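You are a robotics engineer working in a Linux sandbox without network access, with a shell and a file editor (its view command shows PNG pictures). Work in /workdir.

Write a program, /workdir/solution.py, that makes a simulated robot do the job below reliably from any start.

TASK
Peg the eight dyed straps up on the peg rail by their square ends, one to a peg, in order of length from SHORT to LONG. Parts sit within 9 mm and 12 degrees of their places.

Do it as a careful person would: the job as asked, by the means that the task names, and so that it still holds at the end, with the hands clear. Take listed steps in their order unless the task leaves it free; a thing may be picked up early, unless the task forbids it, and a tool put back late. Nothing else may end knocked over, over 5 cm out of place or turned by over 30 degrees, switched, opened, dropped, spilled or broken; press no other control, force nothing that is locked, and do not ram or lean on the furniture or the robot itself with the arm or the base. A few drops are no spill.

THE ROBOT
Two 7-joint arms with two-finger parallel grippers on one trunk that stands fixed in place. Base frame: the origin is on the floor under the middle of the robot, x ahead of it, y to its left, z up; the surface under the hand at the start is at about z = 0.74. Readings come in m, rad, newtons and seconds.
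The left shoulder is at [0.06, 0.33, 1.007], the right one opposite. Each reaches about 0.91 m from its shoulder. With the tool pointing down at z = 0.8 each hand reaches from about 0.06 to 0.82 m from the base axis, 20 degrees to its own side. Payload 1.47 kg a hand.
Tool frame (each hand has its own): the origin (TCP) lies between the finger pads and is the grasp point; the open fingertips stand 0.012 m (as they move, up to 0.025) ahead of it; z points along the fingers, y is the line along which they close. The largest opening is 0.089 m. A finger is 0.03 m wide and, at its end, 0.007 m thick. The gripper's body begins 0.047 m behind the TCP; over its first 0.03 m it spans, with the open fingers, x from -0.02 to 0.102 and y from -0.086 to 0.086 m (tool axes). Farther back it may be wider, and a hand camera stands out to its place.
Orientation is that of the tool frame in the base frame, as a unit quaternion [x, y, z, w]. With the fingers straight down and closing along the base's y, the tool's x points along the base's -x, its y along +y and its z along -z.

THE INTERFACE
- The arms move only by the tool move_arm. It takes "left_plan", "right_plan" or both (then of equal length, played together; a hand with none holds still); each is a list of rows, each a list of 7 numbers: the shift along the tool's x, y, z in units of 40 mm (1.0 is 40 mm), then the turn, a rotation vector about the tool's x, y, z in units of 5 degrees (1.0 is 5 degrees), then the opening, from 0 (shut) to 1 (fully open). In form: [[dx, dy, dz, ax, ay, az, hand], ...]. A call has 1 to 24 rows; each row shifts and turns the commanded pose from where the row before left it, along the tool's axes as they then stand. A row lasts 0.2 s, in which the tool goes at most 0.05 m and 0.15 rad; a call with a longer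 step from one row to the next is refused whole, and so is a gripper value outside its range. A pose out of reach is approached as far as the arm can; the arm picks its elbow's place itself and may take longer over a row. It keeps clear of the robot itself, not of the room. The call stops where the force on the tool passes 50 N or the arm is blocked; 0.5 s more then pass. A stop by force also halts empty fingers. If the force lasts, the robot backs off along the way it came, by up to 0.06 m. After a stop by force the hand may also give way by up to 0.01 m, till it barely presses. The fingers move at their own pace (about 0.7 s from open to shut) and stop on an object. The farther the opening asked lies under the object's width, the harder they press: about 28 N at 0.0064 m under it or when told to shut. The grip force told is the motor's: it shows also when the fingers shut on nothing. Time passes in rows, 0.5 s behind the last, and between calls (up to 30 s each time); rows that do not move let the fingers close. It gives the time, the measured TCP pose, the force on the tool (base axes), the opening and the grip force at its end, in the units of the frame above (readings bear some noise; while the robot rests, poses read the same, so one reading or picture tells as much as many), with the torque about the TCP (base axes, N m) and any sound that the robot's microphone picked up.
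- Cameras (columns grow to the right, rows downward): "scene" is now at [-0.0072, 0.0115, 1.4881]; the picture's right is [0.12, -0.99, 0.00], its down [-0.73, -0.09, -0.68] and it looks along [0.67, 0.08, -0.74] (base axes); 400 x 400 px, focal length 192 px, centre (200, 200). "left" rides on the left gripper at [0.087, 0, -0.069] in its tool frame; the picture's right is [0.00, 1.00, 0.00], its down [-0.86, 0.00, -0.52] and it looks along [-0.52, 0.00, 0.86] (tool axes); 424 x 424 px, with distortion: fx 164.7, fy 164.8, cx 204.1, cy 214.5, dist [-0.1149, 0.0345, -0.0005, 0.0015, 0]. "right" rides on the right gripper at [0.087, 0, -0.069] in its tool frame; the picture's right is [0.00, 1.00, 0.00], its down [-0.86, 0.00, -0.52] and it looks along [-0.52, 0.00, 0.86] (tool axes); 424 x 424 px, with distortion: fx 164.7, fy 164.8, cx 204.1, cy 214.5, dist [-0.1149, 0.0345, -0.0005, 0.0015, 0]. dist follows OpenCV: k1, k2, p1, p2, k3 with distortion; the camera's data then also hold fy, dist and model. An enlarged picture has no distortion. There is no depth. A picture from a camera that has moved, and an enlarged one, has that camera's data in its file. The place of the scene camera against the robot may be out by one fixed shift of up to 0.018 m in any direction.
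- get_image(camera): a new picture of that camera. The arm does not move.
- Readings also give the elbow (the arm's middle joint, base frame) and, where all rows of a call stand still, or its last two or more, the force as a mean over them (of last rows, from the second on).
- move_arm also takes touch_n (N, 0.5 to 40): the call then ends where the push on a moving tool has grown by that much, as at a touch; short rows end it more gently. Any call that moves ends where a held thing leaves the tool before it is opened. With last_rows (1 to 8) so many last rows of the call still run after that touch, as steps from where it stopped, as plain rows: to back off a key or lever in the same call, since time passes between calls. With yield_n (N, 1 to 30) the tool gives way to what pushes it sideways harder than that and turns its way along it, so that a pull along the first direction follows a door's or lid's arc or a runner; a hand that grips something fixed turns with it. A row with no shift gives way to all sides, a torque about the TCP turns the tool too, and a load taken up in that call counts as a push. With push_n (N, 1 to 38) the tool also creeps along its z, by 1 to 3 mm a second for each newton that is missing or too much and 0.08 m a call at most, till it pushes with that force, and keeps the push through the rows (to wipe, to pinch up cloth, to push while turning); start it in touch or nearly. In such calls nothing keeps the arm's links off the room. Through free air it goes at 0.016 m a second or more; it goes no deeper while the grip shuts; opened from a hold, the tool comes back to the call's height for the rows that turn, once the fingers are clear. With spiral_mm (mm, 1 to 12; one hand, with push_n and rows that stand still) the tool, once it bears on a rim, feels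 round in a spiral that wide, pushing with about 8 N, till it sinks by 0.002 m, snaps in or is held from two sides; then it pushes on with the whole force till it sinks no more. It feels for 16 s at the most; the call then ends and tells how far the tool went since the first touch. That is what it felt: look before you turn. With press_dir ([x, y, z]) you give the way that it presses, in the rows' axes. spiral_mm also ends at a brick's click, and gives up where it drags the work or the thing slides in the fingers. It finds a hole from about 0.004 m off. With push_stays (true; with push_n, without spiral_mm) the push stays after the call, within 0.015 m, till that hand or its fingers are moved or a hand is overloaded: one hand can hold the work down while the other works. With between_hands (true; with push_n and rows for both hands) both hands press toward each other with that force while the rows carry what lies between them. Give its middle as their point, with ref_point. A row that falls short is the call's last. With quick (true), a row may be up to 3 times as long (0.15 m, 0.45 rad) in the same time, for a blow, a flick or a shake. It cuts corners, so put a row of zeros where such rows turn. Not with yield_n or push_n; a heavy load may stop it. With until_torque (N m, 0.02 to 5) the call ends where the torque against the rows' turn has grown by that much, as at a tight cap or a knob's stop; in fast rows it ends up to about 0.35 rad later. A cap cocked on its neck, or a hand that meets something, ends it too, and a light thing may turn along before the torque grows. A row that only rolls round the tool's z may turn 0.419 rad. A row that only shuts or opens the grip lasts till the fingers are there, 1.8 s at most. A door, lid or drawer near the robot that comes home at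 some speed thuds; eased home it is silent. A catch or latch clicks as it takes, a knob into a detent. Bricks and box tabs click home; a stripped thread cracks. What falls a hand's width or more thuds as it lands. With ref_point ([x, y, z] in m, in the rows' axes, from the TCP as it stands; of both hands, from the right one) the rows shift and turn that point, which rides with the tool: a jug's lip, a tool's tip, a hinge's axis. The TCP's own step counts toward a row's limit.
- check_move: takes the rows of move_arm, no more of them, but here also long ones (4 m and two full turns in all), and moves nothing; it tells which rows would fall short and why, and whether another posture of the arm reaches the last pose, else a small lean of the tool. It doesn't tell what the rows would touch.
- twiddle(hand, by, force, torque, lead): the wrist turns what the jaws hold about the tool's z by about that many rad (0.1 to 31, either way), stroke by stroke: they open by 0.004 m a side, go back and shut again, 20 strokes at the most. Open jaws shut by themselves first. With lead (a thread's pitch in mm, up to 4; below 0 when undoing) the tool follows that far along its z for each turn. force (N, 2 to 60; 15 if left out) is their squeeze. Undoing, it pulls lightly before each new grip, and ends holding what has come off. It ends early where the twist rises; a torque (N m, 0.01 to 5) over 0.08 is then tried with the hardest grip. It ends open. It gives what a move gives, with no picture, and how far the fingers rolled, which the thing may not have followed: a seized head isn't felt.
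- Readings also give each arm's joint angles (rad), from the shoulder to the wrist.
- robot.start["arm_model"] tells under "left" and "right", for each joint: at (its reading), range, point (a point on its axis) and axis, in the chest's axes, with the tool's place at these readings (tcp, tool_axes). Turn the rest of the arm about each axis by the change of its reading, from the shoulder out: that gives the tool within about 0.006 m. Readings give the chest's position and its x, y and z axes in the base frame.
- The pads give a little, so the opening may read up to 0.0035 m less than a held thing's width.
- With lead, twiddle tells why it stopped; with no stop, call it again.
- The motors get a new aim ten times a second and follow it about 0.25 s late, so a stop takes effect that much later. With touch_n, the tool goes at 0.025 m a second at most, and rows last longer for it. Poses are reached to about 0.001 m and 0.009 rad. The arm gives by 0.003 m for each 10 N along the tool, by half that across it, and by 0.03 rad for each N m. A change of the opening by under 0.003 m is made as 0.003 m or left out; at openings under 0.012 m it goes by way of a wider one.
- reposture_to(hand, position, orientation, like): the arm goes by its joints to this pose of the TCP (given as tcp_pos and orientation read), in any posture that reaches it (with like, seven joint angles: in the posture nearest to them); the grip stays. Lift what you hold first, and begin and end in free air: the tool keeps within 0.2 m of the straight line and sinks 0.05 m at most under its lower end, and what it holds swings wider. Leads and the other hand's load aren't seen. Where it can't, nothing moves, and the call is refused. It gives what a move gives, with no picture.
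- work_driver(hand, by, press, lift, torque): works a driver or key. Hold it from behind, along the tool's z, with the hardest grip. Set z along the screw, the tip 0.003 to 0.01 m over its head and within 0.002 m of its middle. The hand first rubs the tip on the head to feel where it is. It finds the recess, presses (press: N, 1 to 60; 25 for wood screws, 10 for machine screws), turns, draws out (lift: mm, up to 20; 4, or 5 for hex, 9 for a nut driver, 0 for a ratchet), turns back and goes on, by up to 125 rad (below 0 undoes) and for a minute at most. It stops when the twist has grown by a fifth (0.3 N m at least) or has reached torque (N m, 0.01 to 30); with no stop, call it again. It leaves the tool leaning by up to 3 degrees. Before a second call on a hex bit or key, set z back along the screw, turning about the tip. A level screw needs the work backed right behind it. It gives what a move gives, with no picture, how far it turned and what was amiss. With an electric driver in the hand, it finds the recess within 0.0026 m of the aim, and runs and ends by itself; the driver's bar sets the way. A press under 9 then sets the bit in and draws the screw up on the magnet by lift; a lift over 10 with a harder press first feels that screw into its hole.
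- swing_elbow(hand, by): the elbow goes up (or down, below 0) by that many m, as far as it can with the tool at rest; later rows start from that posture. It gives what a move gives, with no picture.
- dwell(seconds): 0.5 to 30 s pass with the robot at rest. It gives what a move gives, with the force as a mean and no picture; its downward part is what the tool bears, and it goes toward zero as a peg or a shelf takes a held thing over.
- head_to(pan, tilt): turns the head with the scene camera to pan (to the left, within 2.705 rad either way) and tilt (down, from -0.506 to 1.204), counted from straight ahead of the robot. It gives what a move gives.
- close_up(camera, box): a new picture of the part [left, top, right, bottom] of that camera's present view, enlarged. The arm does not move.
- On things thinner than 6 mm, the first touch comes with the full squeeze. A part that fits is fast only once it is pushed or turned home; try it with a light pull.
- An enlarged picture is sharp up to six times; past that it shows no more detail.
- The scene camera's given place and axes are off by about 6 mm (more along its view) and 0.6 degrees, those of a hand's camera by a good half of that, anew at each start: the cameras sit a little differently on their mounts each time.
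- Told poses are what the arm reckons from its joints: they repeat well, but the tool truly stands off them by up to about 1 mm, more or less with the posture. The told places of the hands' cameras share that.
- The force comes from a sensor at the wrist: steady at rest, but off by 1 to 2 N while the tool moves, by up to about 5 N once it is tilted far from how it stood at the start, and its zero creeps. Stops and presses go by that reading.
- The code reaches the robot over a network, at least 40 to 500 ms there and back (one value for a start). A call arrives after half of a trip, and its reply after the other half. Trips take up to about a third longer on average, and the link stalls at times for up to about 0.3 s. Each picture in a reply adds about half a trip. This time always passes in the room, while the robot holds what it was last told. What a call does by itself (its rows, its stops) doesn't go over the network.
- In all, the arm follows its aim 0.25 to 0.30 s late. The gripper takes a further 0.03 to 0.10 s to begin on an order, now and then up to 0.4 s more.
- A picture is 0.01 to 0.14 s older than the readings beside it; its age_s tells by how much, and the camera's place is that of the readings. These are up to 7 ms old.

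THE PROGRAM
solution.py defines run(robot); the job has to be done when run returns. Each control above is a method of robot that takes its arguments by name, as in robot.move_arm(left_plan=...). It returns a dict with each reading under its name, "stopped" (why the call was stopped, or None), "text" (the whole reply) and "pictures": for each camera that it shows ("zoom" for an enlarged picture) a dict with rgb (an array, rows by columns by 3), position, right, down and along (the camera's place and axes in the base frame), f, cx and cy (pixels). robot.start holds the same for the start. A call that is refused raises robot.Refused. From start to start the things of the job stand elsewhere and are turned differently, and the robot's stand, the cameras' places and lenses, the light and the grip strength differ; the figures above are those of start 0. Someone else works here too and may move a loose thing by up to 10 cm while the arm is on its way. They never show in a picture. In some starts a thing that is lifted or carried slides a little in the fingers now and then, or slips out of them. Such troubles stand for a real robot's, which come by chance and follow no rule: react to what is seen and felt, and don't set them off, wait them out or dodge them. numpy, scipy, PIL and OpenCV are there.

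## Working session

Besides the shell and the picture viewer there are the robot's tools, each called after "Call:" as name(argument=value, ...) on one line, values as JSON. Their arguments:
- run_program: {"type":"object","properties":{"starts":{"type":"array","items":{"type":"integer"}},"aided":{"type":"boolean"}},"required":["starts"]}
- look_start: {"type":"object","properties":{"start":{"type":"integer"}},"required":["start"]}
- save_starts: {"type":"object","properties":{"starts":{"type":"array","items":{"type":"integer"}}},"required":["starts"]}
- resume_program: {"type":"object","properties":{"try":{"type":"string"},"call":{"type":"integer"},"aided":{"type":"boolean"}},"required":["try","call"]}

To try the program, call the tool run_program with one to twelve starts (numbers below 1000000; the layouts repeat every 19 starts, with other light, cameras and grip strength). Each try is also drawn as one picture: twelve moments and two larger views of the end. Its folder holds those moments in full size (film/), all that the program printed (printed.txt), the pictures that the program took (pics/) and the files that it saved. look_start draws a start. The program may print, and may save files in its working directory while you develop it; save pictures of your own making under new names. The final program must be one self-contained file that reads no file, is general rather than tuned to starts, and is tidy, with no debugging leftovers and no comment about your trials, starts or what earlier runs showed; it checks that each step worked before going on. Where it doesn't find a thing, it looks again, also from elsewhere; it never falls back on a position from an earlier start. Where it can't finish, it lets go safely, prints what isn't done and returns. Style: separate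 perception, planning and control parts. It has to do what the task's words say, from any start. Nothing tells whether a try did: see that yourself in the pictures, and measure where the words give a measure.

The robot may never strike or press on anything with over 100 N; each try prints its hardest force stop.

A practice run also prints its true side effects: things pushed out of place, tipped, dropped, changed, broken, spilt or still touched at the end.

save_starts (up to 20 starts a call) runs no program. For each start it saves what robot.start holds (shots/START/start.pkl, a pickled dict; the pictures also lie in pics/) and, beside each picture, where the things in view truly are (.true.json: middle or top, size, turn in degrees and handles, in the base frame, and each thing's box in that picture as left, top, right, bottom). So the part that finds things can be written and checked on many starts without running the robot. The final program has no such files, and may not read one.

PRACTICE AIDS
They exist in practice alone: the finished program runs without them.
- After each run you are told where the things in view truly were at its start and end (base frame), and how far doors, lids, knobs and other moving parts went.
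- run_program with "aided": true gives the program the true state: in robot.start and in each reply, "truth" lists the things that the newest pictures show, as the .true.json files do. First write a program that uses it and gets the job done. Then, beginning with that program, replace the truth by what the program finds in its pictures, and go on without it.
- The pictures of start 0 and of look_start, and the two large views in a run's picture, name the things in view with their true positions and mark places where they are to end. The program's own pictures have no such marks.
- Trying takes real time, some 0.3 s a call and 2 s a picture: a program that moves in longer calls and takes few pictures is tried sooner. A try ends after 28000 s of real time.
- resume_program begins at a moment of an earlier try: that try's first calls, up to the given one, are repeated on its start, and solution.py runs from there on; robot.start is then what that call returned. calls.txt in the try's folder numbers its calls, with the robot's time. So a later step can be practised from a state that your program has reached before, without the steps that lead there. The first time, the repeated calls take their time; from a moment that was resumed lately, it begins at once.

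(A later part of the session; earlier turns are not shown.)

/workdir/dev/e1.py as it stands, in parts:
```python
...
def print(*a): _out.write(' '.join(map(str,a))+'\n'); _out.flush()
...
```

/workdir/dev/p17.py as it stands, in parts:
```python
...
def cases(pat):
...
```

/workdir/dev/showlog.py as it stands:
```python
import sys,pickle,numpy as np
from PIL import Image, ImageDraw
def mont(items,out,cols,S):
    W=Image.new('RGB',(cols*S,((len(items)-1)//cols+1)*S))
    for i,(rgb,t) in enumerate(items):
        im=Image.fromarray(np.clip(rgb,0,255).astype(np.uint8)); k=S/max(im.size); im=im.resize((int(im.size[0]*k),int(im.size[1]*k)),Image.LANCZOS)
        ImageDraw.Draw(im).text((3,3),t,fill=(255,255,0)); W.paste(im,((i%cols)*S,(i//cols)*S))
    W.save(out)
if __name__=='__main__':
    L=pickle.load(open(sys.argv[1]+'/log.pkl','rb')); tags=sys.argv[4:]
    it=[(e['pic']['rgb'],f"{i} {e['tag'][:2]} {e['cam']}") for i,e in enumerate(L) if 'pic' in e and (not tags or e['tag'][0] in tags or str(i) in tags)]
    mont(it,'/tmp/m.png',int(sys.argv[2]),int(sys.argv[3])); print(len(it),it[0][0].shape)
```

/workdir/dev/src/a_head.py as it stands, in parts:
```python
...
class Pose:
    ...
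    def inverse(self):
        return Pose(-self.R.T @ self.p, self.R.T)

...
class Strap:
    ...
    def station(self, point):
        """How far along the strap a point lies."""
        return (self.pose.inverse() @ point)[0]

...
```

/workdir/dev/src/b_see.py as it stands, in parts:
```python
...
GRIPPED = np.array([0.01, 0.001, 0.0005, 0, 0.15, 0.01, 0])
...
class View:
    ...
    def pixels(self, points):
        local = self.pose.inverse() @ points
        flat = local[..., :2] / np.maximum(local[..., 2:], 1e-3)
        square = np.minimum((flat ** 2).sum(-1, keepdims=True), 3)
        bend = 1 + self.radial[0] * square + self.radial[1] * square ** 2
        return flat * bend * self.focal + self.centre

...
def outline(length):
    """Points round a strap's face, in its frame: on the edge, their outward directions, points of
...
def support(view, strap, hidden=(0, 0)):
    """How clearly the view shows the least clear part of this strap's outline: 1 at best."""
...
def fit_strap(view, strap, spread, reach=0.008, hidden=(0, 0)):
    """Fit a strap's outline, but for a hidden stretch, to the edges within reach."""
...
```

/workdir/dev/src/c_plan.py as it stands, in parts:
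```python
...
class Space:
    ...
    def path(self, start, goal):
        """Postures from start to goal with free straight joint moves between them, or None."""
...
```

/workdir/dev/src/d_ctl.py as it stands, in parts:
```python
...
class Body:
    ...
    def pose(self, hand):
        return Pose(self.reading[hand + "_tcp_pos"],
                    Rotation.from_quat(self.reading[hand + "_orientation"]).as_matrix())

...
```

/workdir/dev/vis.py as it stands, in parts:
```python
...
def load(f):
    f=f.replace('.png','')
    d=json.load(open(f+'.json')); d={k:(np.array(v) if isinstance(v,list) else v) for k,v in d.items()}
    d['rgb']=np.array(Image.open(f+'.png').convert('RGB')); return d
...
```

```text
truly, at the start (base frame, m): black dyed short strap middle [0.507, -0.03, 0.759], turned -87.0 degrees; brown dyed short strap middle [0.497, 0.178, 0.759], turned -87.0 degrees; black dyed short strap middle [0.511, -0.134, 0.759], turned -87.0 degrees; beige dyed short strap middle [0.502, 0.074, 0.759], turned -87.0 degrees; brown dyed short strap middle [0.495, 0.23, 0.759], turned -87.0 degrees; black dyed short strap middle [0.509, -0.082, 0.759], turned -87.0 degrees; red dyed short strap middle [0.5, 0.126, 0.759], turned -87.0 degrees; black dyed short strap middle [0.504, 0.022, 0.759], turned -87.0 degrees; eighth rail peg jaw middle [0.675, -0.16, 1.022], turned to -0.0 degrees (shut 0.0, open 27.0); seventh rail peg jaw middle [0.675, -0.1, 1.022], turned to -0.0 degrees (shut 0.0, open 27.0); sixth rail peg jaw middle [0.675, -0.04, 1.022], turned to -0.0 degrees (shut 0.0, open 27.0); third rail peg jaw middle [0.675, 0.14, 1.022], turned to -0.0 degrees (shut 0.0, open 27.0); second rail peg jaw middle [0.675, 0.2, 1.022], turned to -0.0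 degrees (shut 0.0, open 27.0); fifth rail peg jaw middle [0.675, 0.02, 1.022], turned to -0.0 degrees (shut 0.0, open 27.0); fourth rail peg jaw middle [0.675, 0.08, 1.022], turned to -0.0 degrees (shut 0.0, open 27.0); first rail peg jaw middle [0.675, 0.26, 1.022], turned to -0.0 degrees (shut 0.0, open 27.0)
truly, at the end (base frame, m): black dyed short strap middle [0.679, 0.261, 0.956], turned -90.0 degrees; brown dyed short strap middle [0.679, 0.2, 0.949], turned -90.0 degrees; black dyed short strap middle [0.679, 0.14, 0.942], turned -90.0 degrees; beige dyed short strap middle [0.679, 0.08, 0.934], turned -90.0 degrees; brown dyed short strap middle [0.679, 0.02, 0.925], turned -90.0 degrees; black dyed short strap middle [0.679, -0.04, 0.918], turned -90.0 degrees; red dyed short strap middle [0.679, -0.1, 0.912], turned -90.0 degrees; black dyed short strap middle [0.679, -0.16, 0.904], turned -90.0 degrees; first rail peg jaw middle [0.675, 0.26, 1.023], turned to 6.5 degrees (shut 0.0, open 27.0); second rail peg jaw middle [0.675, 0.2, 1.022], turned to 5.5 degrees (shut 0.0, open 27.0); eighth rail peg jaw middle [0.675, -0.16, 1.022], turned to 4.8 degrees (shut 0.0, open 27.0); third rail peg jaw middle [0.675, 0.14, 1.022], turned to 5.0 degrees (shut 0.0, open 27.0); seventh rail peg jaw middle [0.675, -0.1, 1.022], turned to 5.0 degrees (shut 0.0, open 27.0); fourth rail peg jaw middle [0.675, 0.08, 1.022], turned to 5.3 degrees (shut 0.0, open 27.0)
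truly, parts that move: eighth rail peg jaw turns from 0 (shut) to 27 (open) degrees: -0 at the start, -0 to 17.7 on the way, 4.8 at the end; seventh rail peg jaw turns from 0 (shut) to 27 (open) degrees: -0 at the start, -0 to 19.1 on the way, 5 at the end; sixth rail peg jaw turns from 0 (shut) to 27 (open) degrees: -0 at the start, -0 to 19.1 on the way, 5.2 at the end; third rail peg jaw turns from 0 (shut) to 27 (open) degrees: -0 at the start, -0 to 19.2 on the way, 5 at the end; second rail peg jaw turns from 0 (shut) to 27 (open) degrees: -0 at the start, -0 to 22.4 on the way, 5.5 at the end; fifth rail peg jaw turns from 0 (shut) to 27 (open) degrees: -0 at the start, -0 to 20.3 on the way, 5.2 at the end; fourth rail peg jaw turns from 0 (shut) to 27 (open) degrees: -0 at the start, -0 to 21.2 on the way, 5.3 at the end; first rail peg jaw turns from 0 (shut) to 27 (open) degrees: -0 at the start, -0 to 18.4 on the way, 6.5 at the end
Peg 3: the strap slipped from the fingers; looking again.
All straps hang in their pegs, from SHORT to LONG.

start 228146: the program ran to its end; ended at 474 s after 344 calls; force stops 0; side effects: none; picture: runs/040_start228146/film.png
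truly, at the start (base frame, m): black dyed short strap middle [0.622, -0.02, 0.759], turned -92.0 degrees; brown dyed short strap middle [0.628, 0.188, 0.759], turned -92.0 degrees; black dyed short strap middle [0.619, -0.124, 0.759], turned -92.0 degrees; beige dyed short strap middle [0.625, 0.084, 0.759], turned -92.0 degrees; brown dyed short strap middle [0.63, 0.24, 0.759], turned -92.0 degrees; black dyed short strap middle [0.62, -0.072, 0.759], turned -92.0 degrees; red dyed short strap middle [0.626, 0.136, 0.759], turned -92.0 degrees; black dyed short strap middle [0.623, 0.032, 0.759], turned -92.0 degrees; eighth rail peg jaw middle [0.725, -0.16, 1.022], turned to -0.0 degrees (shut 0.0, open 27.0); seventh rail peg jaw middle [0.725, -0.1, 1.022], turned to -0.0 degrees (shut 0.0, open 27.0); sixth rail peg jaw middle [0.725, -0.04, 1.022], turned to -0.0 degrees (shut 0.0, open 27.0); third rail peg jaw middle [0.725, 0.14, 1.022], turned to -0.0 degrees (shut 0.0, open 27.0); second rail peg jaw middle [0.725, 0.2, 1.022], turned to -0.0 degrees (shut 0.0, open 27.0); fourth rail peg jaw middle [0.725, 0.08, 1.022], turned to -0.0 degrees (shut 0.0, open 27.0); fifth rail peg jaw middle [0.725, 0.02, 1.022], turned to -0.0 degrees (shut 0.0, open 27.0); first rail peg jaw middle [0.725, 0.26, 1.022], turned to -0.0 degrees (shut 0.0, open 27.0)
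truly, at the end (base frame, m): black dyed short strap middle [0.729, 0.261, 0.956], turned -90.0 degrees; brown dyed short strap middle [0.729, 0.2, 0.95], turned -90.0 degrees; black dyed short strap middle [0.729, 0.14, 0.942], turned -90.0 degrees; beige dyed short strap middle [0.729, 0.081, 0.935], turned -90.0 degrees; brown dyed short strap middle [0.729, 0.021, 0.928], turned -90.0 degrees; black dyed short strap middle [0.729, -0.039, 0.918], turned -90.0 degrees; red dyed short strap middle [0.729, -0.099, 0.912], turned -90.0 degrees; black dyed short strap middle [0.729, -0.159, 0.901], turned -90.0 degrees; first rail peg jaw middle [0.725, 0.26, 1.022], turned to 4.8 degrees (shut 0.0, open 27.0); second rail peg jaw middle [0.725, 0.2, 1.022], turned to 5.3 degrees (shut 0.0, open 27.0); eighth rail peg jaw middle [0.725, -0.16, 1.022], turned to 5.1 degrees (shut 0.0, open 27.0)
truly, parts that move: eighth rail peg jaw turns from 0 (shut) to 27 (open) degrees: -0 at the start, -0 to 20.2 on the way, 5.1 at the end; seventh rail peg jaw turns from 0 (shut) to 27 (open) degrees: -0 at the start, -0 to 19.2 on the way, 5 at the end; sixth rail peg jaw turns from 0 (shut) to 27 (open) degrees: -0 at the start, -0 to 18.6 on the way, 5.1 at the end; third rail peg jaw turns from 0 (shut) to 27 (open) degrees: -0 at the start, -0 to 19.5 on the way, 5.2 at the end; second rail peg jaw turns from 0 (shut) to 27 (open) degrees: -0 at the start, -0 to 20.9 on the way, 5.3 at the end; fourth rail peg jaw turns from 0 (shut) to 27 (open) degrees: -0 at the start, -0 to 21.8 on the way, 5.5 at the end; fifth rail peg jaw turns from 0 (shut) to 27 (open) degrees: -0 at the start, -0 to 15.1 on the way, 4.7 at the end; first rail peg jaw turns from 0 (shut) to 27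 (open) degrees: -0 at the start, -0 to 15.2 on the way, 4.8 at the end
All straps hang in their pegs, from SHORT to LONG.

start 247035: the program ran to its end; ended at 634 s after 464 calls; force stops 0; side effects: none; picture: runs/040_start247035/film.png
truly, at the start (base frame, m): black dyed short strap middle [0.482, -0.072, 0.759], turned -89.0 degrees; brown dyed short strap middle [0.478, 0.136, 0.759], turned -89.0 degrees; black dyed short strap middle [0.484, -0.176, 0.759], turned -89.0 degrees; beige dyed short strap middle [0.48, 0.032, 0.759], turned -89.0 degrees; brown dyed short strap middle [0.477, 0.188, 0.759], turned -89.0 degrees; black dyed short strap middle [0.483, -0.124, 0.759], turned -89.0 degrees; red dyed short strap middle [0.479, 0.084, 0.759], turned -89.0 degrees; black dyed short strap middle [0.481, -0.02, 0.759], turned -89.0 degrees; second rail peg jaw middle [0.625, 0.15, 1.022], turned to -0.0 degrees (shut 0.0, open 27.0); first rail peg jaw middle [0.625, 0.21, 1.022], turned to -0.0 degrees (shut 0.0, open 27.0); third rail peg jaw middle [0.625, 0.09, 1.022], turned to -0.0 degrees (shut 0.0, open 27.0); fourth rail peg jaw middle [0.625, 0.03, 1.022], turned to -0.0 degrees (shut 0.0, open 27.0); seventh rail peg jaw middle [0.625, -0.15, 1.022], turned to -0.0 degrees (shut 0.0, open 27.0); sixth rail peg jaw middle [0.625, -0.09, 1.022], turned to -0.0 degrees (shut 0.0, open 27.0); eighth rail peg jaw middle [0.625, -0.21, 1.022], turned to -0.0 degrees (shut 0.0, open 27.0); fifth rail peg jaw middle [0.625, -0.03, 1.022], turned to -0.0 degrees (shut 0.0, open 27.0)
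truly, at the end (base frame, m): black dyed short strap middle [0.629, 0.209, 0.958], turned -90.0 degrees; brown dyed short strap middle [0.629, 0.149, 0.951], turned -90.0 degrees; black dyed short strap middle [0.629, 0.09, 0.942], turned -90.0 degrees; beige dyed short strap middle [0.629, 0.029, 0.933], turned -90.0 degrees; brown dyed short strap middle [0.629, -0.03, 0.928], turned -90.0 degrees; black dyed short strap middle [0.629, -0.09, 0.917], turned -90.0 degrees; red dyed short strap middle [0.629, -0.15, 0.911], turned -90.0 degrees; black dyed short strap middle [0.629, -0.21, 0.903], turned -90.0 degrees; first rail peg jaw middle [0.625, 0.21, 1.022], turned to 5.1 degrees (shut 0.0, open 27.0); eighth rail peg jaw middle [0.625, -0.21, 1.022], turned to 5.5 degrees (shut 0.0, open 27.0); second rail peg jaw middle [0.625, 0.15, 1.022], turned to 4.8 degrees (shut 0.0, open 27.0); seventh rail peg jaw middle [0.625, -0.15, 1.022], turned to 4.8 degrees (shut 0.0, open 27.0); third rail peg jaw middle [0.625, 0.09, 1.022], turned to 4.8 degrees (shut 0.0, open 27.0); sixth rail peg jaw middle [0.624, -0.09, 1.023], turned to 6.5 degrees (shut 0.0, open 27.0); fourth rail peg jaw middle [0.624, 0.03, 1.023], turned to 6.5 degrees (shut 0.0, open 27.0); fifth rail peg jaw middle [0.625, -0.03, 1.022], turned to 5.5 degrees (shut 0.0, open 27.0)
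truly, parts that move: second rail peg jaw turns from 0 (shut) to 27 (open) degrees: -0 at the start, -0 to 17.9 on the way, 4.8 at the end; first rail peg jaw turns from 0 (shut) to 27 (open) degrees: -0 at the start, -0 to 20.5 on the way, 5.1 at the end; third rail peg jaw turns from 0 (shut) to 27 (open) degrees: -0 at the start, -0 to 18.1 on the way, 4.8 at the end; fourth rail peg jaw turns from 0 (shut) to 27 (open) degrees: -0 at the start, -0 to 21.6 on the way, 6.5 at the end; seventh rail peg jaw turns from 0 (shut) to 27 (open) degrees: -0 at the start, -0 to 18.3 on the way, 4.8 at the end; sixth rail peg jaw turns from 0 (shut) to 27 (open) degrees: -0 at the start, -0 to 20.9 on the way, 6.5 at the end; eighth rail peg jaw turns from 0 (shut) to 27 (open) degrees: -0 at the start, -0 to 22.5 on the way, 5.5 at the end; fifth rail peg jaw turns from 0 (shut) to 27 (open) degrees: -0 at the start, -0 to 21.8 on the way, 5.5 at the end
Peg 5: the strap does not sit well in the peg; looking again.
Peg 7: the peg does not hold the strap; looking again.
All straps hang in their pegs, from SHORT to LONG.

start 285251: the program ran to its end; ended at 461 s after 339 calls; force stops 0; side effects: none; picture: runs/040_start285251/film.png
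truly, at the start (base frame, m): black dyed short strap middle [0.515, -0.124, 0.759], turned -88.0 degrees; brown dyed short strap middle [0.508, 0.084, 0.759], turned -88.0 degrees; black dyed short strap middle [0.518, -0.227, 0.759], turned -88.0 degrees; beige dyed short strap middle [0.511, -0.02, 0.759], turned -88.0 degrees; brown dyed short strap middle [0.506, 0.136, 0.759], turned -88.0 degrees; black dyed short strap middle [0.516, -0.176, 0.759], turned -88.0 degrees; red dyed short strap middle [0.509, 0.032, 0.759], turned -88.0 degrees; black dyed short strap middle [0.513, -0.072, 0.759], turned -88.0 degrees; second rail peg jaw middle [0.575, 0.1, 1.022], turned to -0.0 degrees (shut 0.0, open 27.0); third rail peg jaw middle [0.575, 0.04, 1.022], turned to -0.0 degrees (shut 0.0, open 27.0); first rail peg jaw middle [0.575, 0.16, 1.022], turned to -0.0 degrees (shut 0.0, open 27.0); seventh rail peg jaw middle [0.575, -0.2, 1.022], turned to -0.0 degrees (shut 0.0, open 27.0); sixth rail peg jaw middle [0.575, -0.14, 1.022], turned to -0.0 degrees (shut 0.0, open 27.0); eighth rail peg jaw middle [0.575, -0.26, 1.022], turned to -0.0 degrees (shut 0.0, open 27.0); fourth rail peg jaw middle [0.575, -0.02, 1.022], turned to -0.0 degrees (shut 0.0, open 27.0); fifth rail peg jaw middle [0.575, -0.08, 1.022], turned to -0.0 degrees (shut 0.0, open 27.0)
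truly, at the end (base frame, m): black dyed short strap middle [0.579, 0.16, 0.958], turned -90.0 degrees; brown dyed short strap middle [0.579, 0.1, 0.949], turned -90.0 degrees; black dyed short strap middle [0.579, 0.04, 0.942], turned -90.0 degrees; beige dyed short strap middle [0.579, -0.019, 0.935], turned -90.0 degrees; brown dyed short strap middle [0.579, -0.079, 0.929], turned -90.0 degrees; black dyed short strap middle [0.579, -0.14, 0.921], turned -90.0 degrees; red dyed short strap middle [0.579, -0.2, 0.915], turned -90.0 degrees; black dyed short strap middle [0.579, -0.26, 0.906], turned -90.0 degrees; eighth rail peg jaw middle [0.574, -0.26, 1.023], turned to 6.5 degrees (shut 0.0, open 27.0); seventh rail peg jaw middle [0.575, -0.2, 1.022], turned to 4.8 degrees (shut 0.0, open 27.0); first rail peg jaw middle [0.575, 0.16, 1.022], turned to 5.2 degrees (shut 0.0, open 27.0); sixth rail peg jaw middle [0.575, -0.14, 1.022], turned to 5.1 degrees (shut 0.0, open 27.0); second rail peg jaw middle [0.575, 0.1, 1.022], turned to 4.8 degrees (shut 0.0, open 27.0); fifth rail peg jaw middle [0.574, -0.08, 1.023], turned to 6.5 degrees (shut 0.0, open 27.0); third rail peg jaw middle [0.575, 0.04, 1.022], turned to 5.2 degrees (shut 0.0, open 27.0); fourth rail peg jaw middle [0.575, -0.02, 1.022], turned to 5.1 degrees (shut 0.0, open 27.0)
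truly, parts that move: second rail peg jaw turns from 0 (shut) to 27 (open) degrees: -0 at the start, -0 to 18.3 on the way, 4.8 at the end; third rail peg jaw turns from 0 (shut) to 27 (open) degrees: -0 at the start, -0 to 20.1 on the way, 5.2 at the end; first rail peg jaw turns from 0 (shut) to 27 (open) degrees: -0 at the start, -0 to 20.2 on the way, 5.2 at the end; seventh rail peg jaw turns from 0 (shut) to 27 (open) degrees: -0 at the start, -0 to 17.4 on the way, 4.8 at the end; sixth rail peg jaw turns from 0 (shut) to 27 (open) degrees: -0 at the start, -0 to 19.4 on the way, 5.1 at the end; eighth rail peg jaw turns from 0 (shut) to 27 (open) degrees: -0 at the start, -0 to 21.7 on the way, 6.5 at the end; fourth rail peg jaw turns from 0 (shut) to 27 (open) degrees: -0 at the start, -0 to 21 on the way, 5.1 at the end; fifth rail peg jaw turns from 0 (shut) to 27 (open) degrees: -0 at the start, -0 to 18.3 on the way, 6.5 at the end
All straps hang in their pegs, from SHORT to LONG.

start 304030: the program ran to its end; ended at 461 s after 351 calls; force stops 0; side effects: none; picture: runs/040_start304030/film.png
truly, at the start (base frame, m): black dyed short strap middle [0.586, -0.022, 0.759], turned -97.0 degrees; brown dyed short strap middle [0.611, 0.184, 0.759], turned -97.0 degrees; black dyed short strap middle [0.574, -0.126, 0.759], turned -97.0 degrees; beige dyed short strap middle [0.598, 0.081, 0.759], turned -97.0 degrees; brown dyed short strap middle [0.617, 0.236, 0.759], turned -97.0 degrees; black dyed short strap middle [0.58, -0.074, 0.759], turned -97.0 degrees; red dyed short strap middle [0.604, 0.133, 0.759], turned -97.0 degrees; black dyed short strap middle [0.592, 0.029, 0.759], turned -97.0 degrees; seventh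 rail peg jaw middle [0.775, -0.1, 1.022], turned to -0.0 degrees (shut 0.0, open 27.0); eighth rail peg jaw middle [0.775, -0.16, 1.022], turned to -0.0 degrees (shut 0.0, open 27.0); sixth rail peg jaw middle [0.775, -0.04, 1.022], turned to -0.0 degrees (shut 0.0, open 27.0); fifth rail peg jaw middle [0.775, 0.02, 1.022], turned to -0.0 degrees (shut 0.0, open 27.0)
truly, at the end (base frame, m): black dyed short strap middle [0.779, 0.258, 0.956], turned -90.0 degrees; brown dyed short strap middle [0.779, 0.199, 0.949], turned -90.0 degrees; black dyed short strap middle [0.779, 0.138, 0.941], turned -90.0 degrees; beige dyed short strap middle [0.779, 0.079, 0.934], turned -90.0 degrees; brown dyed short strap middle [0.779, 0.019, 0.926], turned -90.0 degrees; black dyed short strap middle [0.779, -0.041, 0.919], turned -90.0 degrees; red dyed short strap middle [0.779, -0.101, 0.912], turned -90.0 degrees; black dyed short strap middle [0.779, -0.161, 0.903], turned -90.0 degrees
truly, parts that move: seventh rail peg jaw turns from 0 (shut) to 27 (open) degrees: -0 at the start, -0 to 18.2 on the way, 4.8 at the end; eighth rail peg jaw turns from 0 (shut) to 27 (open) degrees: -0 at the start, -0 to 18.4 on the way, 4.8 at the end; sixth rail peg jaw turns from 0 (shut) to 27 (open) degrees: -0 at the start, -0 to 21.6 on the way, 5.4 at the end; fifth rail peg jaw turns from 0 (shut) to 27 (open) degrees: -0 at the start, -0 to 19.8 on the way, 5.3 at the end; first rail peg jaw turns from 0 (shut) to 27 (open) degrees: -0 at the start, -0 to 17.5 on the way, 5.3 at the end; second rail peg jaw turns from 0 (shut) to 27 (open) degrees: -0 at the start, -0 to 17.9 on the way, 5.2 at the end; third rail peg jaw turns from 0 (shut) to 27 (open) degrees: -0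 at the start, -0 to 21.6 on the way, 5.4 at the end; fourth rail peg jaw turns from 0 (shut) to 27 (open) degrees: -0 at the start, -0 to 17.3 on the way, 4.8 at the end
All straps hang in their pegs, from SHORT to LONG.

start 323224: the program ran to its end; ended at 505 s after 350 calls; force stops 0; side effects: none; picture: runs/040_start323224/film.png
truly, at the start (base frame, m): black dyed short strap middle [0.559, -0.026, 0.759], turned -99.0 degrees; brown dyed short strap middle [0.593, 0.179, 0.759], turned -99.0 degrees; black dyed short strap middle [0.542, -0.129, 0.759], turned -99.0 degrees; beige dyed short strap middle [0.576, 0.077, 0.759], turned -99.0 degrees; brown dyed short strap middle [0.602, 0.23, 0.759], turned -99.0 degrees; black dyed short strap middle [0.551, -0.077, 0.759], turned -99.0 degrees; red dyed short strap middle [0.585, 0.128, 0.759], turned -99.0 degrees; black dyed short strap middle [0.568, 0.025, 0.759], turned -99.0 degrees; third rail peg jaw middle [0.775, 0.14, 1.022], turned to -0.0 degrees (shut 0.0, open 27.0); second rail peg jaw middle [0.775, 0.2, 1.022], turned to -0.0 degrees (shut 0.0, open 27.0); fourth rail peg jaw middle [0.775, 0.08, 1.022], turned to -0.0 degrees (shut 0.0, open 27.0); first rail peg jaw middle [0.775, 0.26, 1.022], turned to -0.0 degrees (shut 0.0, open 27.0)
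truly, at the end (base frame, m): black dyed short strap middle [0.779, 0.258, 0.959], turned -90.0 degrees; brown dyed short strap middle [0.779, 0.198, 0.95], turned -90.0 degrees; black dyed short strap middle [0.779, 0.139, 0.941], turned -90.0 degrees; beige dyed short strap middle [0.779, 0.079, 0.933], turned -90.0 degrees; brown dyed short strap middle [0.779, 0.018, 0.928], turned -90.0 degrees; black dyed short strap middle [0.779, -0.041, 0.922], turned -90.0 degrees; red dyed short strap middle [0.779, -0.102, 0.915], turned -90.0 degrees; black dyed short strap middle [0.779, -0.162, 0.906], turned -90.0 degrees
truly, parts that move: third rail peg jaw turns from 0 (shut) to 27 (open) degrees: -0 at the start, -0 to 19.7 on the way, 5 at the end; second rail peg jaw turns from 0 (shut) to 27 (open) degrees: -0 at the start, -0 to 21 on the way, 5.4 at the end; fourth rail peg jaw turns from 0 (shut) to 27 (open) degrees: -0 at the start, -0 to 19.2 on the way, 5.2 at the end; first rail peg jaw turns from 0 (shut) to 27 (open) degrees: -0 at the start, -0 to 17.3 on the way, 5.4 at the end; fifth rail peg jaw turns from 0 (shut) to 27 (open) degrees: -0 at the start, -0 to 22.2 on the way, 5.5 at the end; sixth rail peg jaw turns from 0 (shut) to 27 (open) degrees: -0 at the start, -0 to 19.3 on the way, 5 at the end; seventh rail peg jaw turns from 0 (shut) to 27 (open) degrees: -0 at the start, -0 to 20.7 on the way, 5.2 at the end; eighth rail peg jaw turns from 0 (shut) to 27 (open) degrees: -0 at the start, -0 to 21.6 on the way, 5.5 at the end
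All straps hang in their pegs, from SHORT to LONG.
```

```bash
cd /workdir; d=runs/040_start247035; for pat in 'sit well' 'does not hold'; do n=$(grep -n "$pat" $d/trace.txt | head -1 | cut -d: -f1); m=$(head -n $n $d/trace.txt | grep -n '> open_peg' | tail -1 | cut -d: -f1); sed -n "$((m-6)),$((m+16))p" $d/trace.txt | cut -c1-165; echo; done; d=runs/040_start209069; grep -B3 -A3 -m1 'left the tool' $d/trace.txt | cut -c1-165; grep -E '^> (find_lying|approach 2|bring 2|drag)|SETBACK' $d/trace.txt | sed -n 3,12p | cut -c1-150
```

```text
pic 30 see_held right
> find_held [0.5804, -0.0297, 0.908] S([593.4, -29.5, 985.2] d[-0.001, -0.003, -1.0] L169.8) -> S([584.8, -29.6, 983.2] d[0.105, -0.008, -0.994] L169.8)
t267.8 move r [0.6117, -0.0295, 0.9113] F [-0.3, 0.5, -0.4] w 0.0187  
t269.3 move l [0.5889, -0.0226, 1.0682] F [-0.1, -0.2, -0.5] w 0.0  
t271.3 move l [0.5982, -0.0223, 1.0691] F [-0.6, -0.2, -0.4] w 0.0  stopped in row 7 (left hand): the force on the tool changed by as much as was asked; the commande
t272.7 move l [0.6114, -0.0221, 1.0701] F [-6.5, 3.3, 2.0] w 0.0  
> open_peg left [0.5891, -0.0217, 1.0681] -> 0.0004
t273.6 move r [0.6115, -0.0295, 0.9114] F [-0.7, 0.7, -0.8] w 0.0187  
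t275.6 move r [0.6136, -0.0299, 0.932] F [-0.7, 0.4, -3.9] w 0.0187  stopped in row 2 (right hand): the force on the tool changed by as much as was asked; the comman
t276.7 move r [0.6122, -0.0291, 0.9115] F [-0.3, 0.6, -0.5] w 0.0187  
t277.6 move r [0.6079, -0.0292, 0.9106] F [-0.7, 0.8, -0.6] w 0.0187  
t279.1 move r [0.6071, -0.029, 0.9197] F [-1.3, 0.5, -0.8] w 0.0187  stopped in row 2 (right hand): the force on the tool changed by as much as was asked; the comman
t280.0 move r [0.6074, -0.0289, 0.9104] F [-0.6, 0.6, -0.4] w 0.0187  
t281.0 move r [0.6162, -0.0292, 0.9105] F [-0.7, 0.3, -0.9] w 0.0187  
t283.0 move r [0.6173, -0.0292, 0.932] F [-1.4, 0.9, -4.6] w 0.0187  stopped in row 2 (right hand): the force on the tool changed by as much as was asked; the comman
t284.1 move r [0.6155, -0.0289, 0.9109] F [-0.5, 0.8, -0.7] w 0.0187  
t285.0 move r [0.6042, -0.029, 0.911] F [-0.6, 0.7, -0.4] w 0.0187  
t286.8 move r [0.6061, -0.0293, 0.9378] F [-1.0, 0.5, -0.7] w 0.0187  
t287.7 move r [0.6062, -0.0292, 0.9372] F [-2.3, 0.4, -0.8] w 0.0187  
t289.2 move l [0.5812, -0.0222, 1.0702] F [0.0, -0.3, -0.7] w 0.0  
t291.5 move l [0.5316, -0.0052, 1.0931] F [-0.3, 0.0, -0.3] w 0.0  
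t293.6 move r [0.6073, -0.0289, 0.9373] F [-2.7, -0.4, 4.1] w 0.0187  
t294.4 move r [0.6066, -0.0293, 0.9373] F [-2.4, 0.0, -0.7] w 0.0187  

pic 48 see_held left
> find_held [0.58, -0.1503, 0.893] S([593.1, -150.4, 984.9] d[0.002, -0.0, -1.0] L199.7) -> S([593.1, -150.4, 984.9] d[0.002, -0.0, -1.0] L199.7)
t475.5 move l [0.6111, -0.1497, 0.8928] F [0.1, -0.7, -0.9] w 0.0187  
t477.0 move r [0.5905, -0.1576, 1.0681] F [-0.4, 0.3, -0.5] w 0.0  
t479.0 move r [0.5985, -0.1582, 1.0681] F [-1.9, 0.3, -0.4] w 0.0  stopped in row 7 (right hand): the force on the tool changed by as much as was asked; the commande
t480.4 move r [0.6104, -0.1582, 1.0696] F [-13.5, -2.0, 2.0] w 0.0  
> open_peg right [0.5896, -0.1579, 1.0681] -> 0.0002
t481.3 move l [0.6119, -0.15, 0.8931] F [-0.1, -0.6, -1.2] w 0.0187  
t483.0 move l [0.6138, -0.1497, 0.9197] F [-0.2, -0.5, -1.2] w 0.0187  
t483.9 move l [0.6149, -0.15, 0.9205] F [0.0, -0.5, -1.4] w 0.0187  
t485.4 move r [0.5896, -0.1579, 1.0678] F [-0.5, 0.6, -1.3] w 0.0  
t487.8 move r [0.5396, -0.1728, 1.0906] F [-0.2, 0.2, -0.7] w 0.0  
t489.8 move l [0.6151, -0.1501, 0.9164] F [-0.1, -0.6, -1.2] w 0.0187  
t490.7 move l [0.6152, -0.1498, 0.9193] F [-0.2, -0.7, -1.5] w 0.0187  
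t492.5 move l [0.6116, -0.1497, 0.893] F [0.1, -0.4, -1.3] w 0.0187  
t494.8 move l [0.5656, -0.1492, 0.9295] F [0.0, -0.5, -1.4] w 0.0187  
t496.6 repo r [0.4441, -0.1254, 1.1676] F [-0.1, 0.1, -1.0] w 0.0 dq 0.03 
t498.5 repo r [0.3192, -0.3042, 1.15] F [-0.3, -0.5, 0.5] w 0.0 dq 0.03 
pic 49 see_held left
> find_held [0.5656, -0.1495, 0.9294] S([578.7, -149.7, 1021.3] d[0.002, 0.001, -1.0] L199.7) -> S([578.8, -149.7, 973.4] d[0.002, 0.001, -1.0] L199.7)
t502.1 repo l [0.5081, -0.0157, 0.9146] F [-0.4, -0.6, -1.2] w 0.0187 dq 0.04 
t503.6 repo l [0.5219, 0.0572, 0.8757] F [0.0, -0.6, -0.7] w 0.0187 dq 0.03 
t505.2 repo l [0.5125, 0.0858, 0.8578] F [-0.3, -0.5, -0.2] w 0.0187 dq 0.01 

t158.0 move r [0.6647, 0.14, 0.9491] F [1.7, -1.3, -4.0] w 0.0189  stopped in row 2 (right hand): the force on the tool changed by as much as was asked; the commande
t159.0 move r [0.6624, 0.1403, 0.926] F [0.6, -1.0, -0.7] w 0.0189  
t159.9 move r [0.6592, 0.14, 0.9254] F [1.0, -0.9, -0.4] w 0.0189  
t160.9 move r [0.6584, 0.1399, 0.9267] F [0.7, -0.8, -0.5] w 0.0  stopped in row 1 (right hand): the held thing left the tool; the commanded pose is now the measured
t162.4 move l [0.6324, 0.148, 1.0705] F [-0.1, -0.6, -0.3] w 0.0  
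t164.6 move l [0.5824, 0.1646, 1.0929] F [-0.2, -0.7, -0.2] w 0.0  
t165.4 move r [0.6626, 0.1402, 0.9258] F [0.6, -0.7, -0.5] w 0.0  
> find_lying S([582.0, -129.5, 759.5] d[-0.999, -0.034, 0.0] L141.3) -> S([582.2, -130.6, 759.5] d[-0.999, -0.047, 0.0] L140.4)
> approach 2 -> right 0.063 0 rev=False peg=True
SETBACK bring the strap slipped from the fingers
> find_lying S([827.3, 146.5, 741.5] d[-0.993, -0.117, 0.0] L141.3) -> S([819.9, 146.7, 741.5] d[-0.993, -0.121, 0.0] L139.9)
> approach 2 -> left 0.103 34 rev=True peg=False
> bring 2 left 0.103 34 rev=True peg=False -> None
> find_lying S([582.0, -129.5, 759.5] d[-0.999, -0.034, 0.0] L141.3) -> S([586.3, -128.0, 759.5] d[-0.999, -0.048, 0.0] L140.6)
> approach 2 -> right 0.063 0 rev=False peg=True
> bring 2 right 0.063 0 rev=False peg=True -> None
> find_lying S([582.1, 78.3, 759.5] d[-0.999, -0.037, 0.0] L155.4) -> S([580.2, 77.3, 759.5] d[-0.999, -0.047, 0.0] L155.1)
```

View /workdir/runs/040_start247035/film.png

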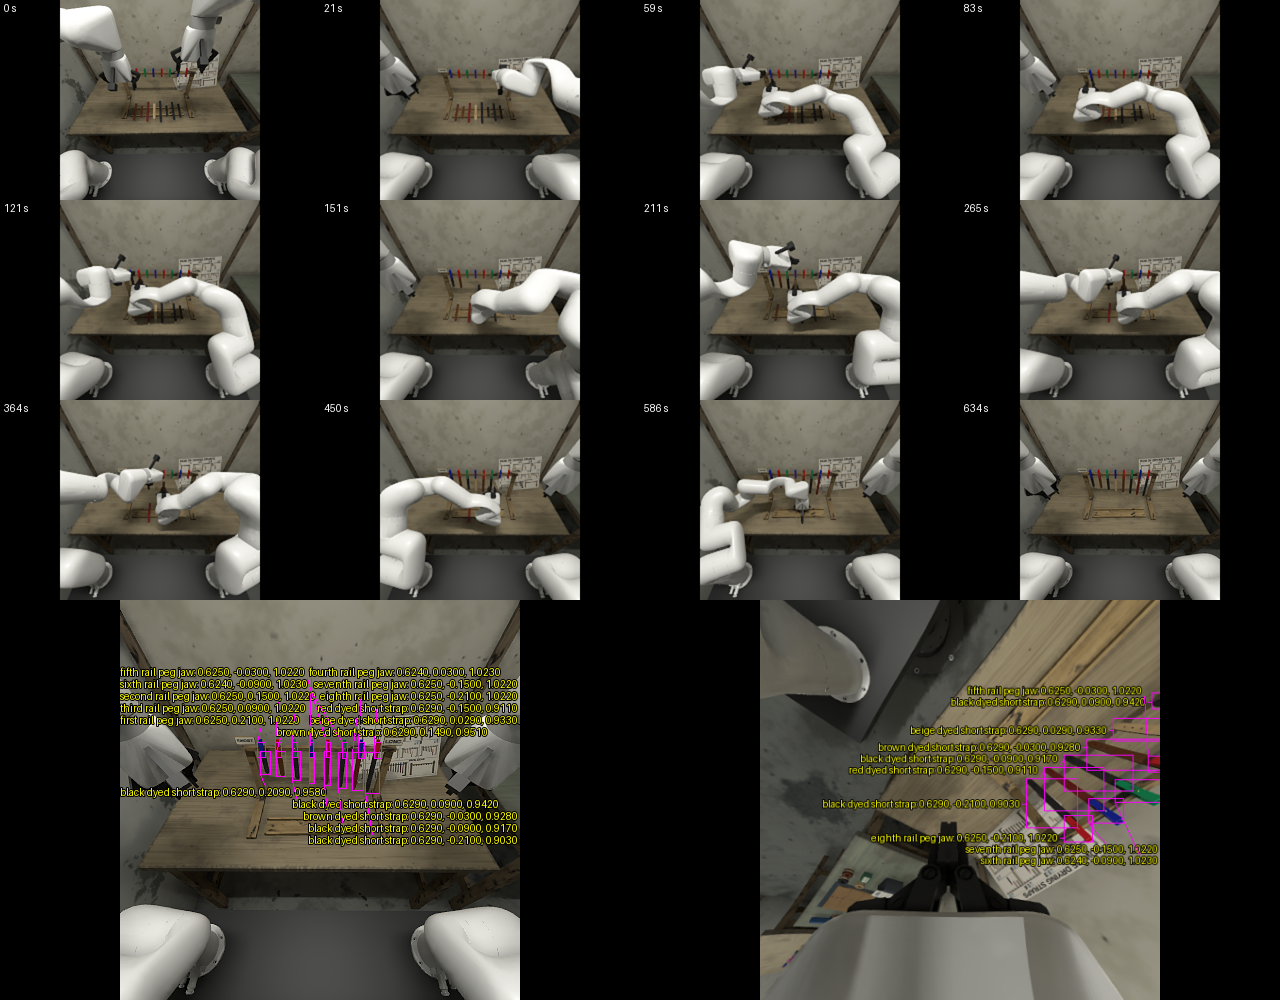

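```bash
cd /workdir/dev; d=../runs/040_start209069; n=$(grep -n -m1 'left the tool' $d/trace.txt | cut -d: -f1); sed -n "$((n-26)),$((n-3))p" $d/trace.txt | cut -c1-160; cat > p27.py <<'EOF'
from p17 import *
from showlog import mont
import os
def draw(v,s,c,im):
    for p in v.pixels(s.pose@outline(s.length)[0]): cv2.circle(im,tuple(int(x) for x in np.round(p)),1,c,-1)
    return im
it=[]
for pat in sys.argv[1:]:
  for name,view,tool,s in cases(pat):
    hid=lambda k:(-1,k.station(tool.p)+0.018)
    f=s
    for _ in range(2): f=fit_strap(view,f,GRIPPED,0.012,hid(f))
    d=1000*(s.pose.inverse()@f.pose.p)
    if abs(d[2])>4.5 or abs(d[0])>2.5:
        print(name,'L%.0f'%(s.length*1000),d.round(1),'sup %.2f %.2f'%(support(view,s,hid(s)),support(view,f,hid(f))))
        it.append((draw(view,f,(0,255,255),draw(view,s,(255,255,0),np.clip(view.rgb*1.4,0,255).astype(np.uint8))),name))
mont(it[:6],'/tmp/m.png',3,480)
EOF
OMP_NUM_THREADS=1 python3 p27.py '040*247035' '040*209069'
```

```text
t132.2 move r [0.5196, -0.1341, 0.7975] F [-0.2, -0.1, 0.2] w 0.0357  
t133.8 move r [0.5196, -0.1331, 0.7727] F [0.0, -0.2, 0.1] w 0.0357  
t135.0 move r [0.5197, -0.1331, 0.7729] F [0.0, -0.2, 0.2] w 0.0189  
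t136.0 move r [0.5195, -0.1337, 0.7981] F [0.0, -0.2, 0.0] w 0.0189  
t136.8 move r [0.5197, -0.1336, 0.7981] F [0.0, -0.2, 0.2] w 0.0189  
t138.4 move r [0.5188, -0.1332, 0.8582] F [0.3, -0.3, -0.3] w 0.0189  
t139.8 repo r [0.5721, -0.0679, 0.862] F [-0.7, -0.6, -0.4] w 0.0189 dq 0.08 
t141.1 repo r [0.5748, 0.0499, 0.9291] F [0.4, -1.2, -0.3] w 0.0189 dq 0.08 
t142.6 repo r [0.6166, 0.1398, 0.9599] F [1.4, -0.8, -0.7] w 0.0189 dq 0.01 
pic 19 see_held right
> find_held [0.6166, 0.1398, 0.9599] S([630.1, 139.6, 1022.4] d[-0.001, 0.003, -1.0] L140.4) -> S([621.7, 139.6, 1021.1] d[0.125, 0.005, -0.992] L140.4)
t143.9 move l [0.3197, 0.304, 1.1497] F [0.0, -0.3, -0.3] w 0.0  
t145.8 repo l [0.4709, 0.1277, 1.1772] F [-0.1, -0.4, -0.2] w 0.0 dq 0.03 
t147.5 repo l [0.5899, 0.1639, 1.091] F [0.1, -0.5, -0.2] w 0.0 dq 0.01 
t148.7 move r [0.6315, 0.1402, 0.9258] F [0.7, -0.9, -0.3] w 0.0189  
pic 20 see_held right
> find_held [0.6315, 0.1402, 0.9258] S([644.3, 140.2, 985.9] d[-0.002, 0.001, -1.0] L140.4) -> S([644.3, 140.2, 985.9] d[-0.002, 0.001, -1.0] L140.4)
t150.5 move r [0.6627, 0.1402, 0.9255] F [0.5, -0.7, -0.5] w 0.0189  
t151.9 move l [0.6397, 0.1475, 1.0686] F [0.0, -0.4, -0.1] w 0.0  
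t153.8 move l [0.6487, 0.1482, 1.0693] F [-1.1, -0.3, 0.1] w 0.0  stopped in row 7 (left hand): the force on the tool changed by as much as was asked; the comma
t155.1 move l [0.6605, 0.1484, 1.0706] F [-11.6, 2.0, 2.6] w 0.0  
> open_peg left [0.6398, 0.148, 1.0687] -> 0.0002
t155.8 move r [0.6624, 0.14, 0.9258] F [0.9, -0.9, -0.6] w 0.0189  
t158.0 move r [0.6647, 0.14, 0.9491] F [1.7, -1.3, -4.0] w 0.0189  stopped in row 2 (right hand): the force on the tool changed by as much as was asked; the com
_start247035#19 L140 [ 1.5 -1.  -7.1] sup 0.36 0.78
_start247035#20 L140 [ 1.  -0.7 -6.6] sup 0.40 0.83
_start247035#21 L140 [ 1.1 -0.8 -6.4] sup 0.42 0.84
_start247035#24 L155 [ 2.7 -0.4 -1.3] sup 0.32 0.60
_start247035#25 L155 [ 2.8 -1.  -2. ] sup 0.28 0.63
_start247035#26 L155 [ 2.6 -0.8 -2.3] sup 0.26 0.70
_start247035#29 L170 [ 1.5 -0.3 -8. ] sup 0.70 0.84
_start247035#30 L170 [ 1.9 -0.1 -8.4] sup 0.81 0.85
_start247035#49 L200 [-7.4 -1.4  3.4] sup 0.04 0.01
_start209069#9 L110 [ 0.6  0.4 -6.6] sup 0.80 0.80
_start209069#10 L110 [ 0.7 -0.3 -6.7] sup 0.73 0.82
_start209069#11 L110 [ 0.7  0.1 -6.5] sup 0.83 0.82
_start209069#19 L140 [ 1.3 -0.1 -8.3] sup 0.83 0.84
```

View /tmp/m.png

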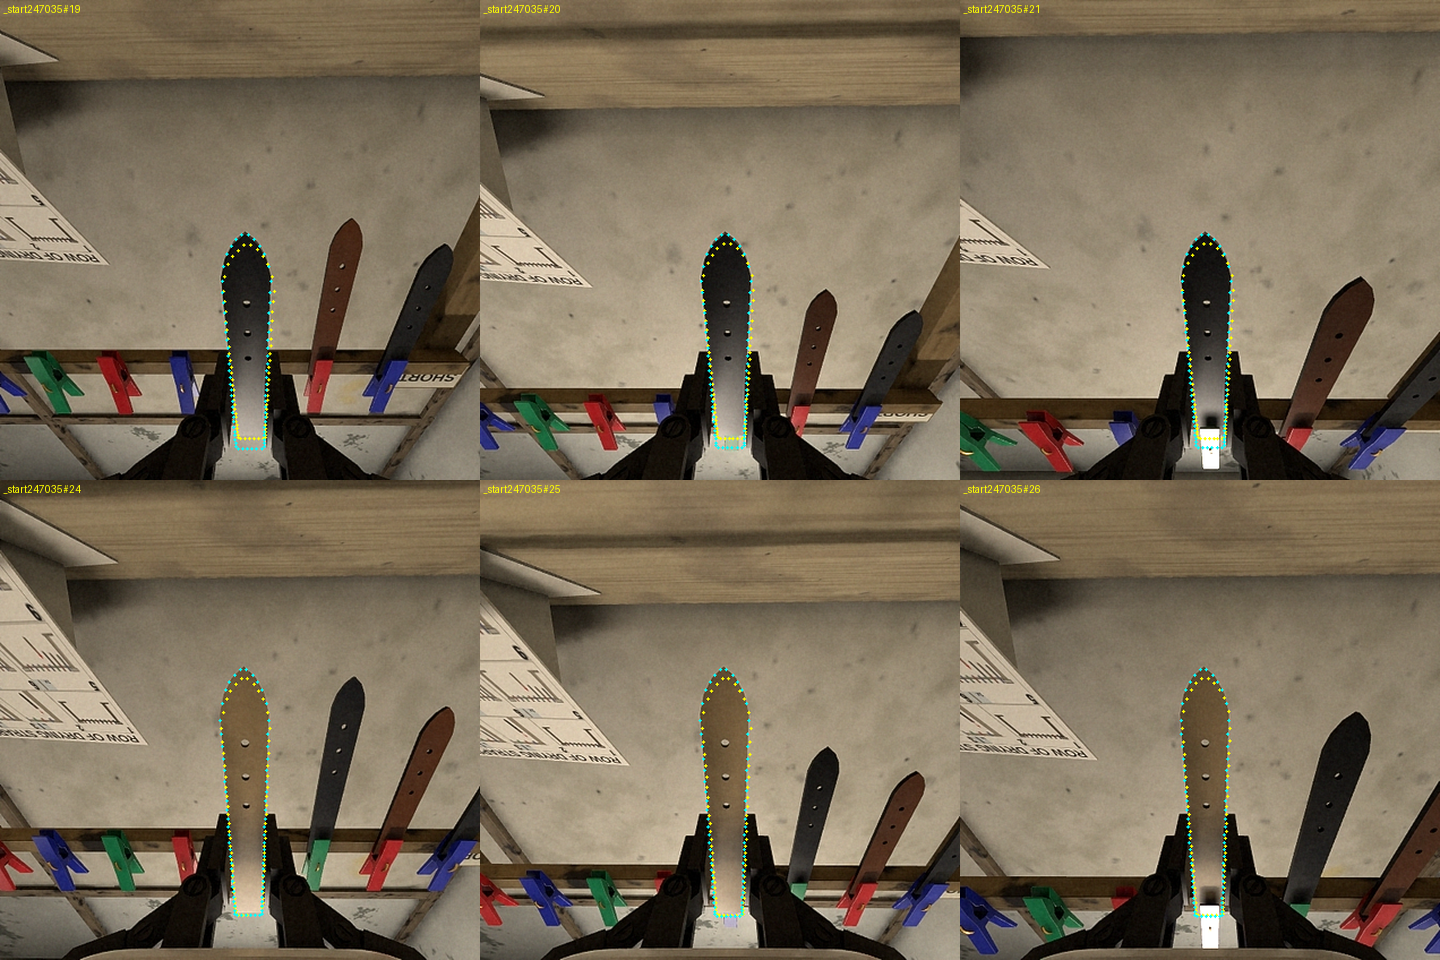

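```bash
cd /workdir/dev; cat > p28.py <<'EOF'
from p17 import *
import os
R=[]
for d in sorted(sum([glob.glob('/workdir/runs/'+p) for p in sys.argv[2:]],[])):
  if not os.path.exists(d+'/log.pkl'): continue
  for name,view,tool,s in cases(os.path.basename(d)):
    hid=lambda k:(-1,k.station(tool.p)+0.018)
    f=s
    for _ in range(2): f=fit_strap(view,f,GRIPPED,0.012,hid(f))
    R.append((*(1000*(s.pose.inverse()@f.pose.p)),support(view,f,hid(f)),s.length*1000,name))
pickle.dump(R,open(sys.argv[1],'wb'))
EOF
export OMP_NUM_THREADS=1; python3 p28.py /tmp/r1.pkl '040*' & python3 p28.py /tmp/r2.pkl '035*' '038*'; wait; python3 - <<'EOF'
import pickle,numpy as np
R=pickle.load(open('/tmp/r1.pkl','rb'))+pickle.load(open('/tmp/r2.pkl','rb'))
A=np.array([r[:5] for r in R]); ok=A[:,3]>0.25
print(len(A),ok.sum(),'tilt',np.percentile(A[ok,2],[0,1,5,50,95,99,100]).round(1),'slide',np.percentile(A[ok,0],[0,1,5,50,95,99,100]).round(1))
for k in range(8):
    m=ok&(abs(A[:,4]-110-15*k)<7); print(k,np.percentile(A[m,2],[0,10,50,90,100]).round(1),np.percentile(A[m,0],[0,10,50,90,100]).round(1))
for r in R:
    if r[3]>0.25 and (abs(r[2])>7.2 or abs(r[0])>3): print(np.round(r[:5],1),r[5])
EOF
```

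```text
681 677 tilt [-8.4 -7.3 -5.6 -1.6  0.6  1.5  6.3] slide [-35.4  -1.4  -0.8   0.2   2.1   3.6  31. ]
0 [-7.2 -5.2 -2.3  0.7  2.1] [-1.3 -0.4  0.4  2.1  3.8]
1 [-7.1 -4.4 -2.3 -1.3 -0.2] [-1.2 -0.4  0.2  1.4  2.8]
2 [-8.3 -5.6 -2.4 -0.3  1. ] [-1.4 -0.7 -0.1  1.3  3.1]
3 [-5.8 -2.7 -1.1  0.4  0.6] [-1.7 -0.5  0.   0.6  2.8]
4 [-8.4 -3.7 -1.4  0.3  0.6] [-35.4  -0.5   0.1   1.4  31. ]
5 [-6.3 -4.8 -1.2  0.3  1.5] [-1.7 -0.6  0.4  1.4  2.6]
6 [-8.1 -3.5 -1.1  0.5  6.3] [-9.4 -0.4  0.5  1.8 17.3]
7 [-6.7 -3.  -0.8  0.7  1.7] [-1.2 -0.7  0.3  1.8  4.4]
[  3.3  -0.4  -7.9   0.9 169.6] _start133024#29
[ 3.600e+00 -1.000e-01 -1.500e+00  8.000e-01  2.159e+02] _start190143#44
[ 1.300e+00 -1.000e-01 -8.300e+00  8.000e-01  1.404e+02] _start209069#19
[  0.7  -0.   -7.2   0.8 109.6] _start228146#10
[  0.8  -0.3  -7.2   0.6 109.6] _start228146#11
[  4.4  -1.   -2.6   0.9 214.5] _start228146#46
[  1.5  -0.3  -8.    0.8 169.8] _start247035#29
[ 1.900e+00 -1.000e-01 -8.400e+00  8.000e-01  1.698e+02] _start247035#30
[  3.8  -0.6  -4.8   0.6 110.2] _start532261#9
[  3.7  -1.6  -6.    0.9 213.3] _start665262#54
[  3.1   0.4  -2.4   0.8 139.6] 35_start6668#19
[  3.1  -0.3  -2.6   0.8 140.8] _start798265#20
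[  0.9  -0.4  -7.2   0.9 140.7] _start931264#20
[  1.    0.   -7.4   0.9 140.7] _start931264#21
[-35.4   0.2  -2.5   0.9 168.8] /038_start25#31
[-9.400e+00  1.000e-01 -3.000e+00  9.000e-01  1.988e+02] /038_start25#47
[ 17.3   1.    6.3   0.9 200.2] /038_start28#47
[ -6.9  -0.   -8.1   0.8 200.2] /038_start28#48
[ 31.   -0.7  -0.5   0.9 170.5] /038_start33#30
[-32.2  -0.3  -7.9   0.8 170.5] /038_start33#31
[ 8.300e+00 -2.000e-01 -5.600e+00  9.000e-01  2.006e+02] /038_start33#47
[  7.3  -0.   -4.2   0.8 200.7] /038_start33#52
```

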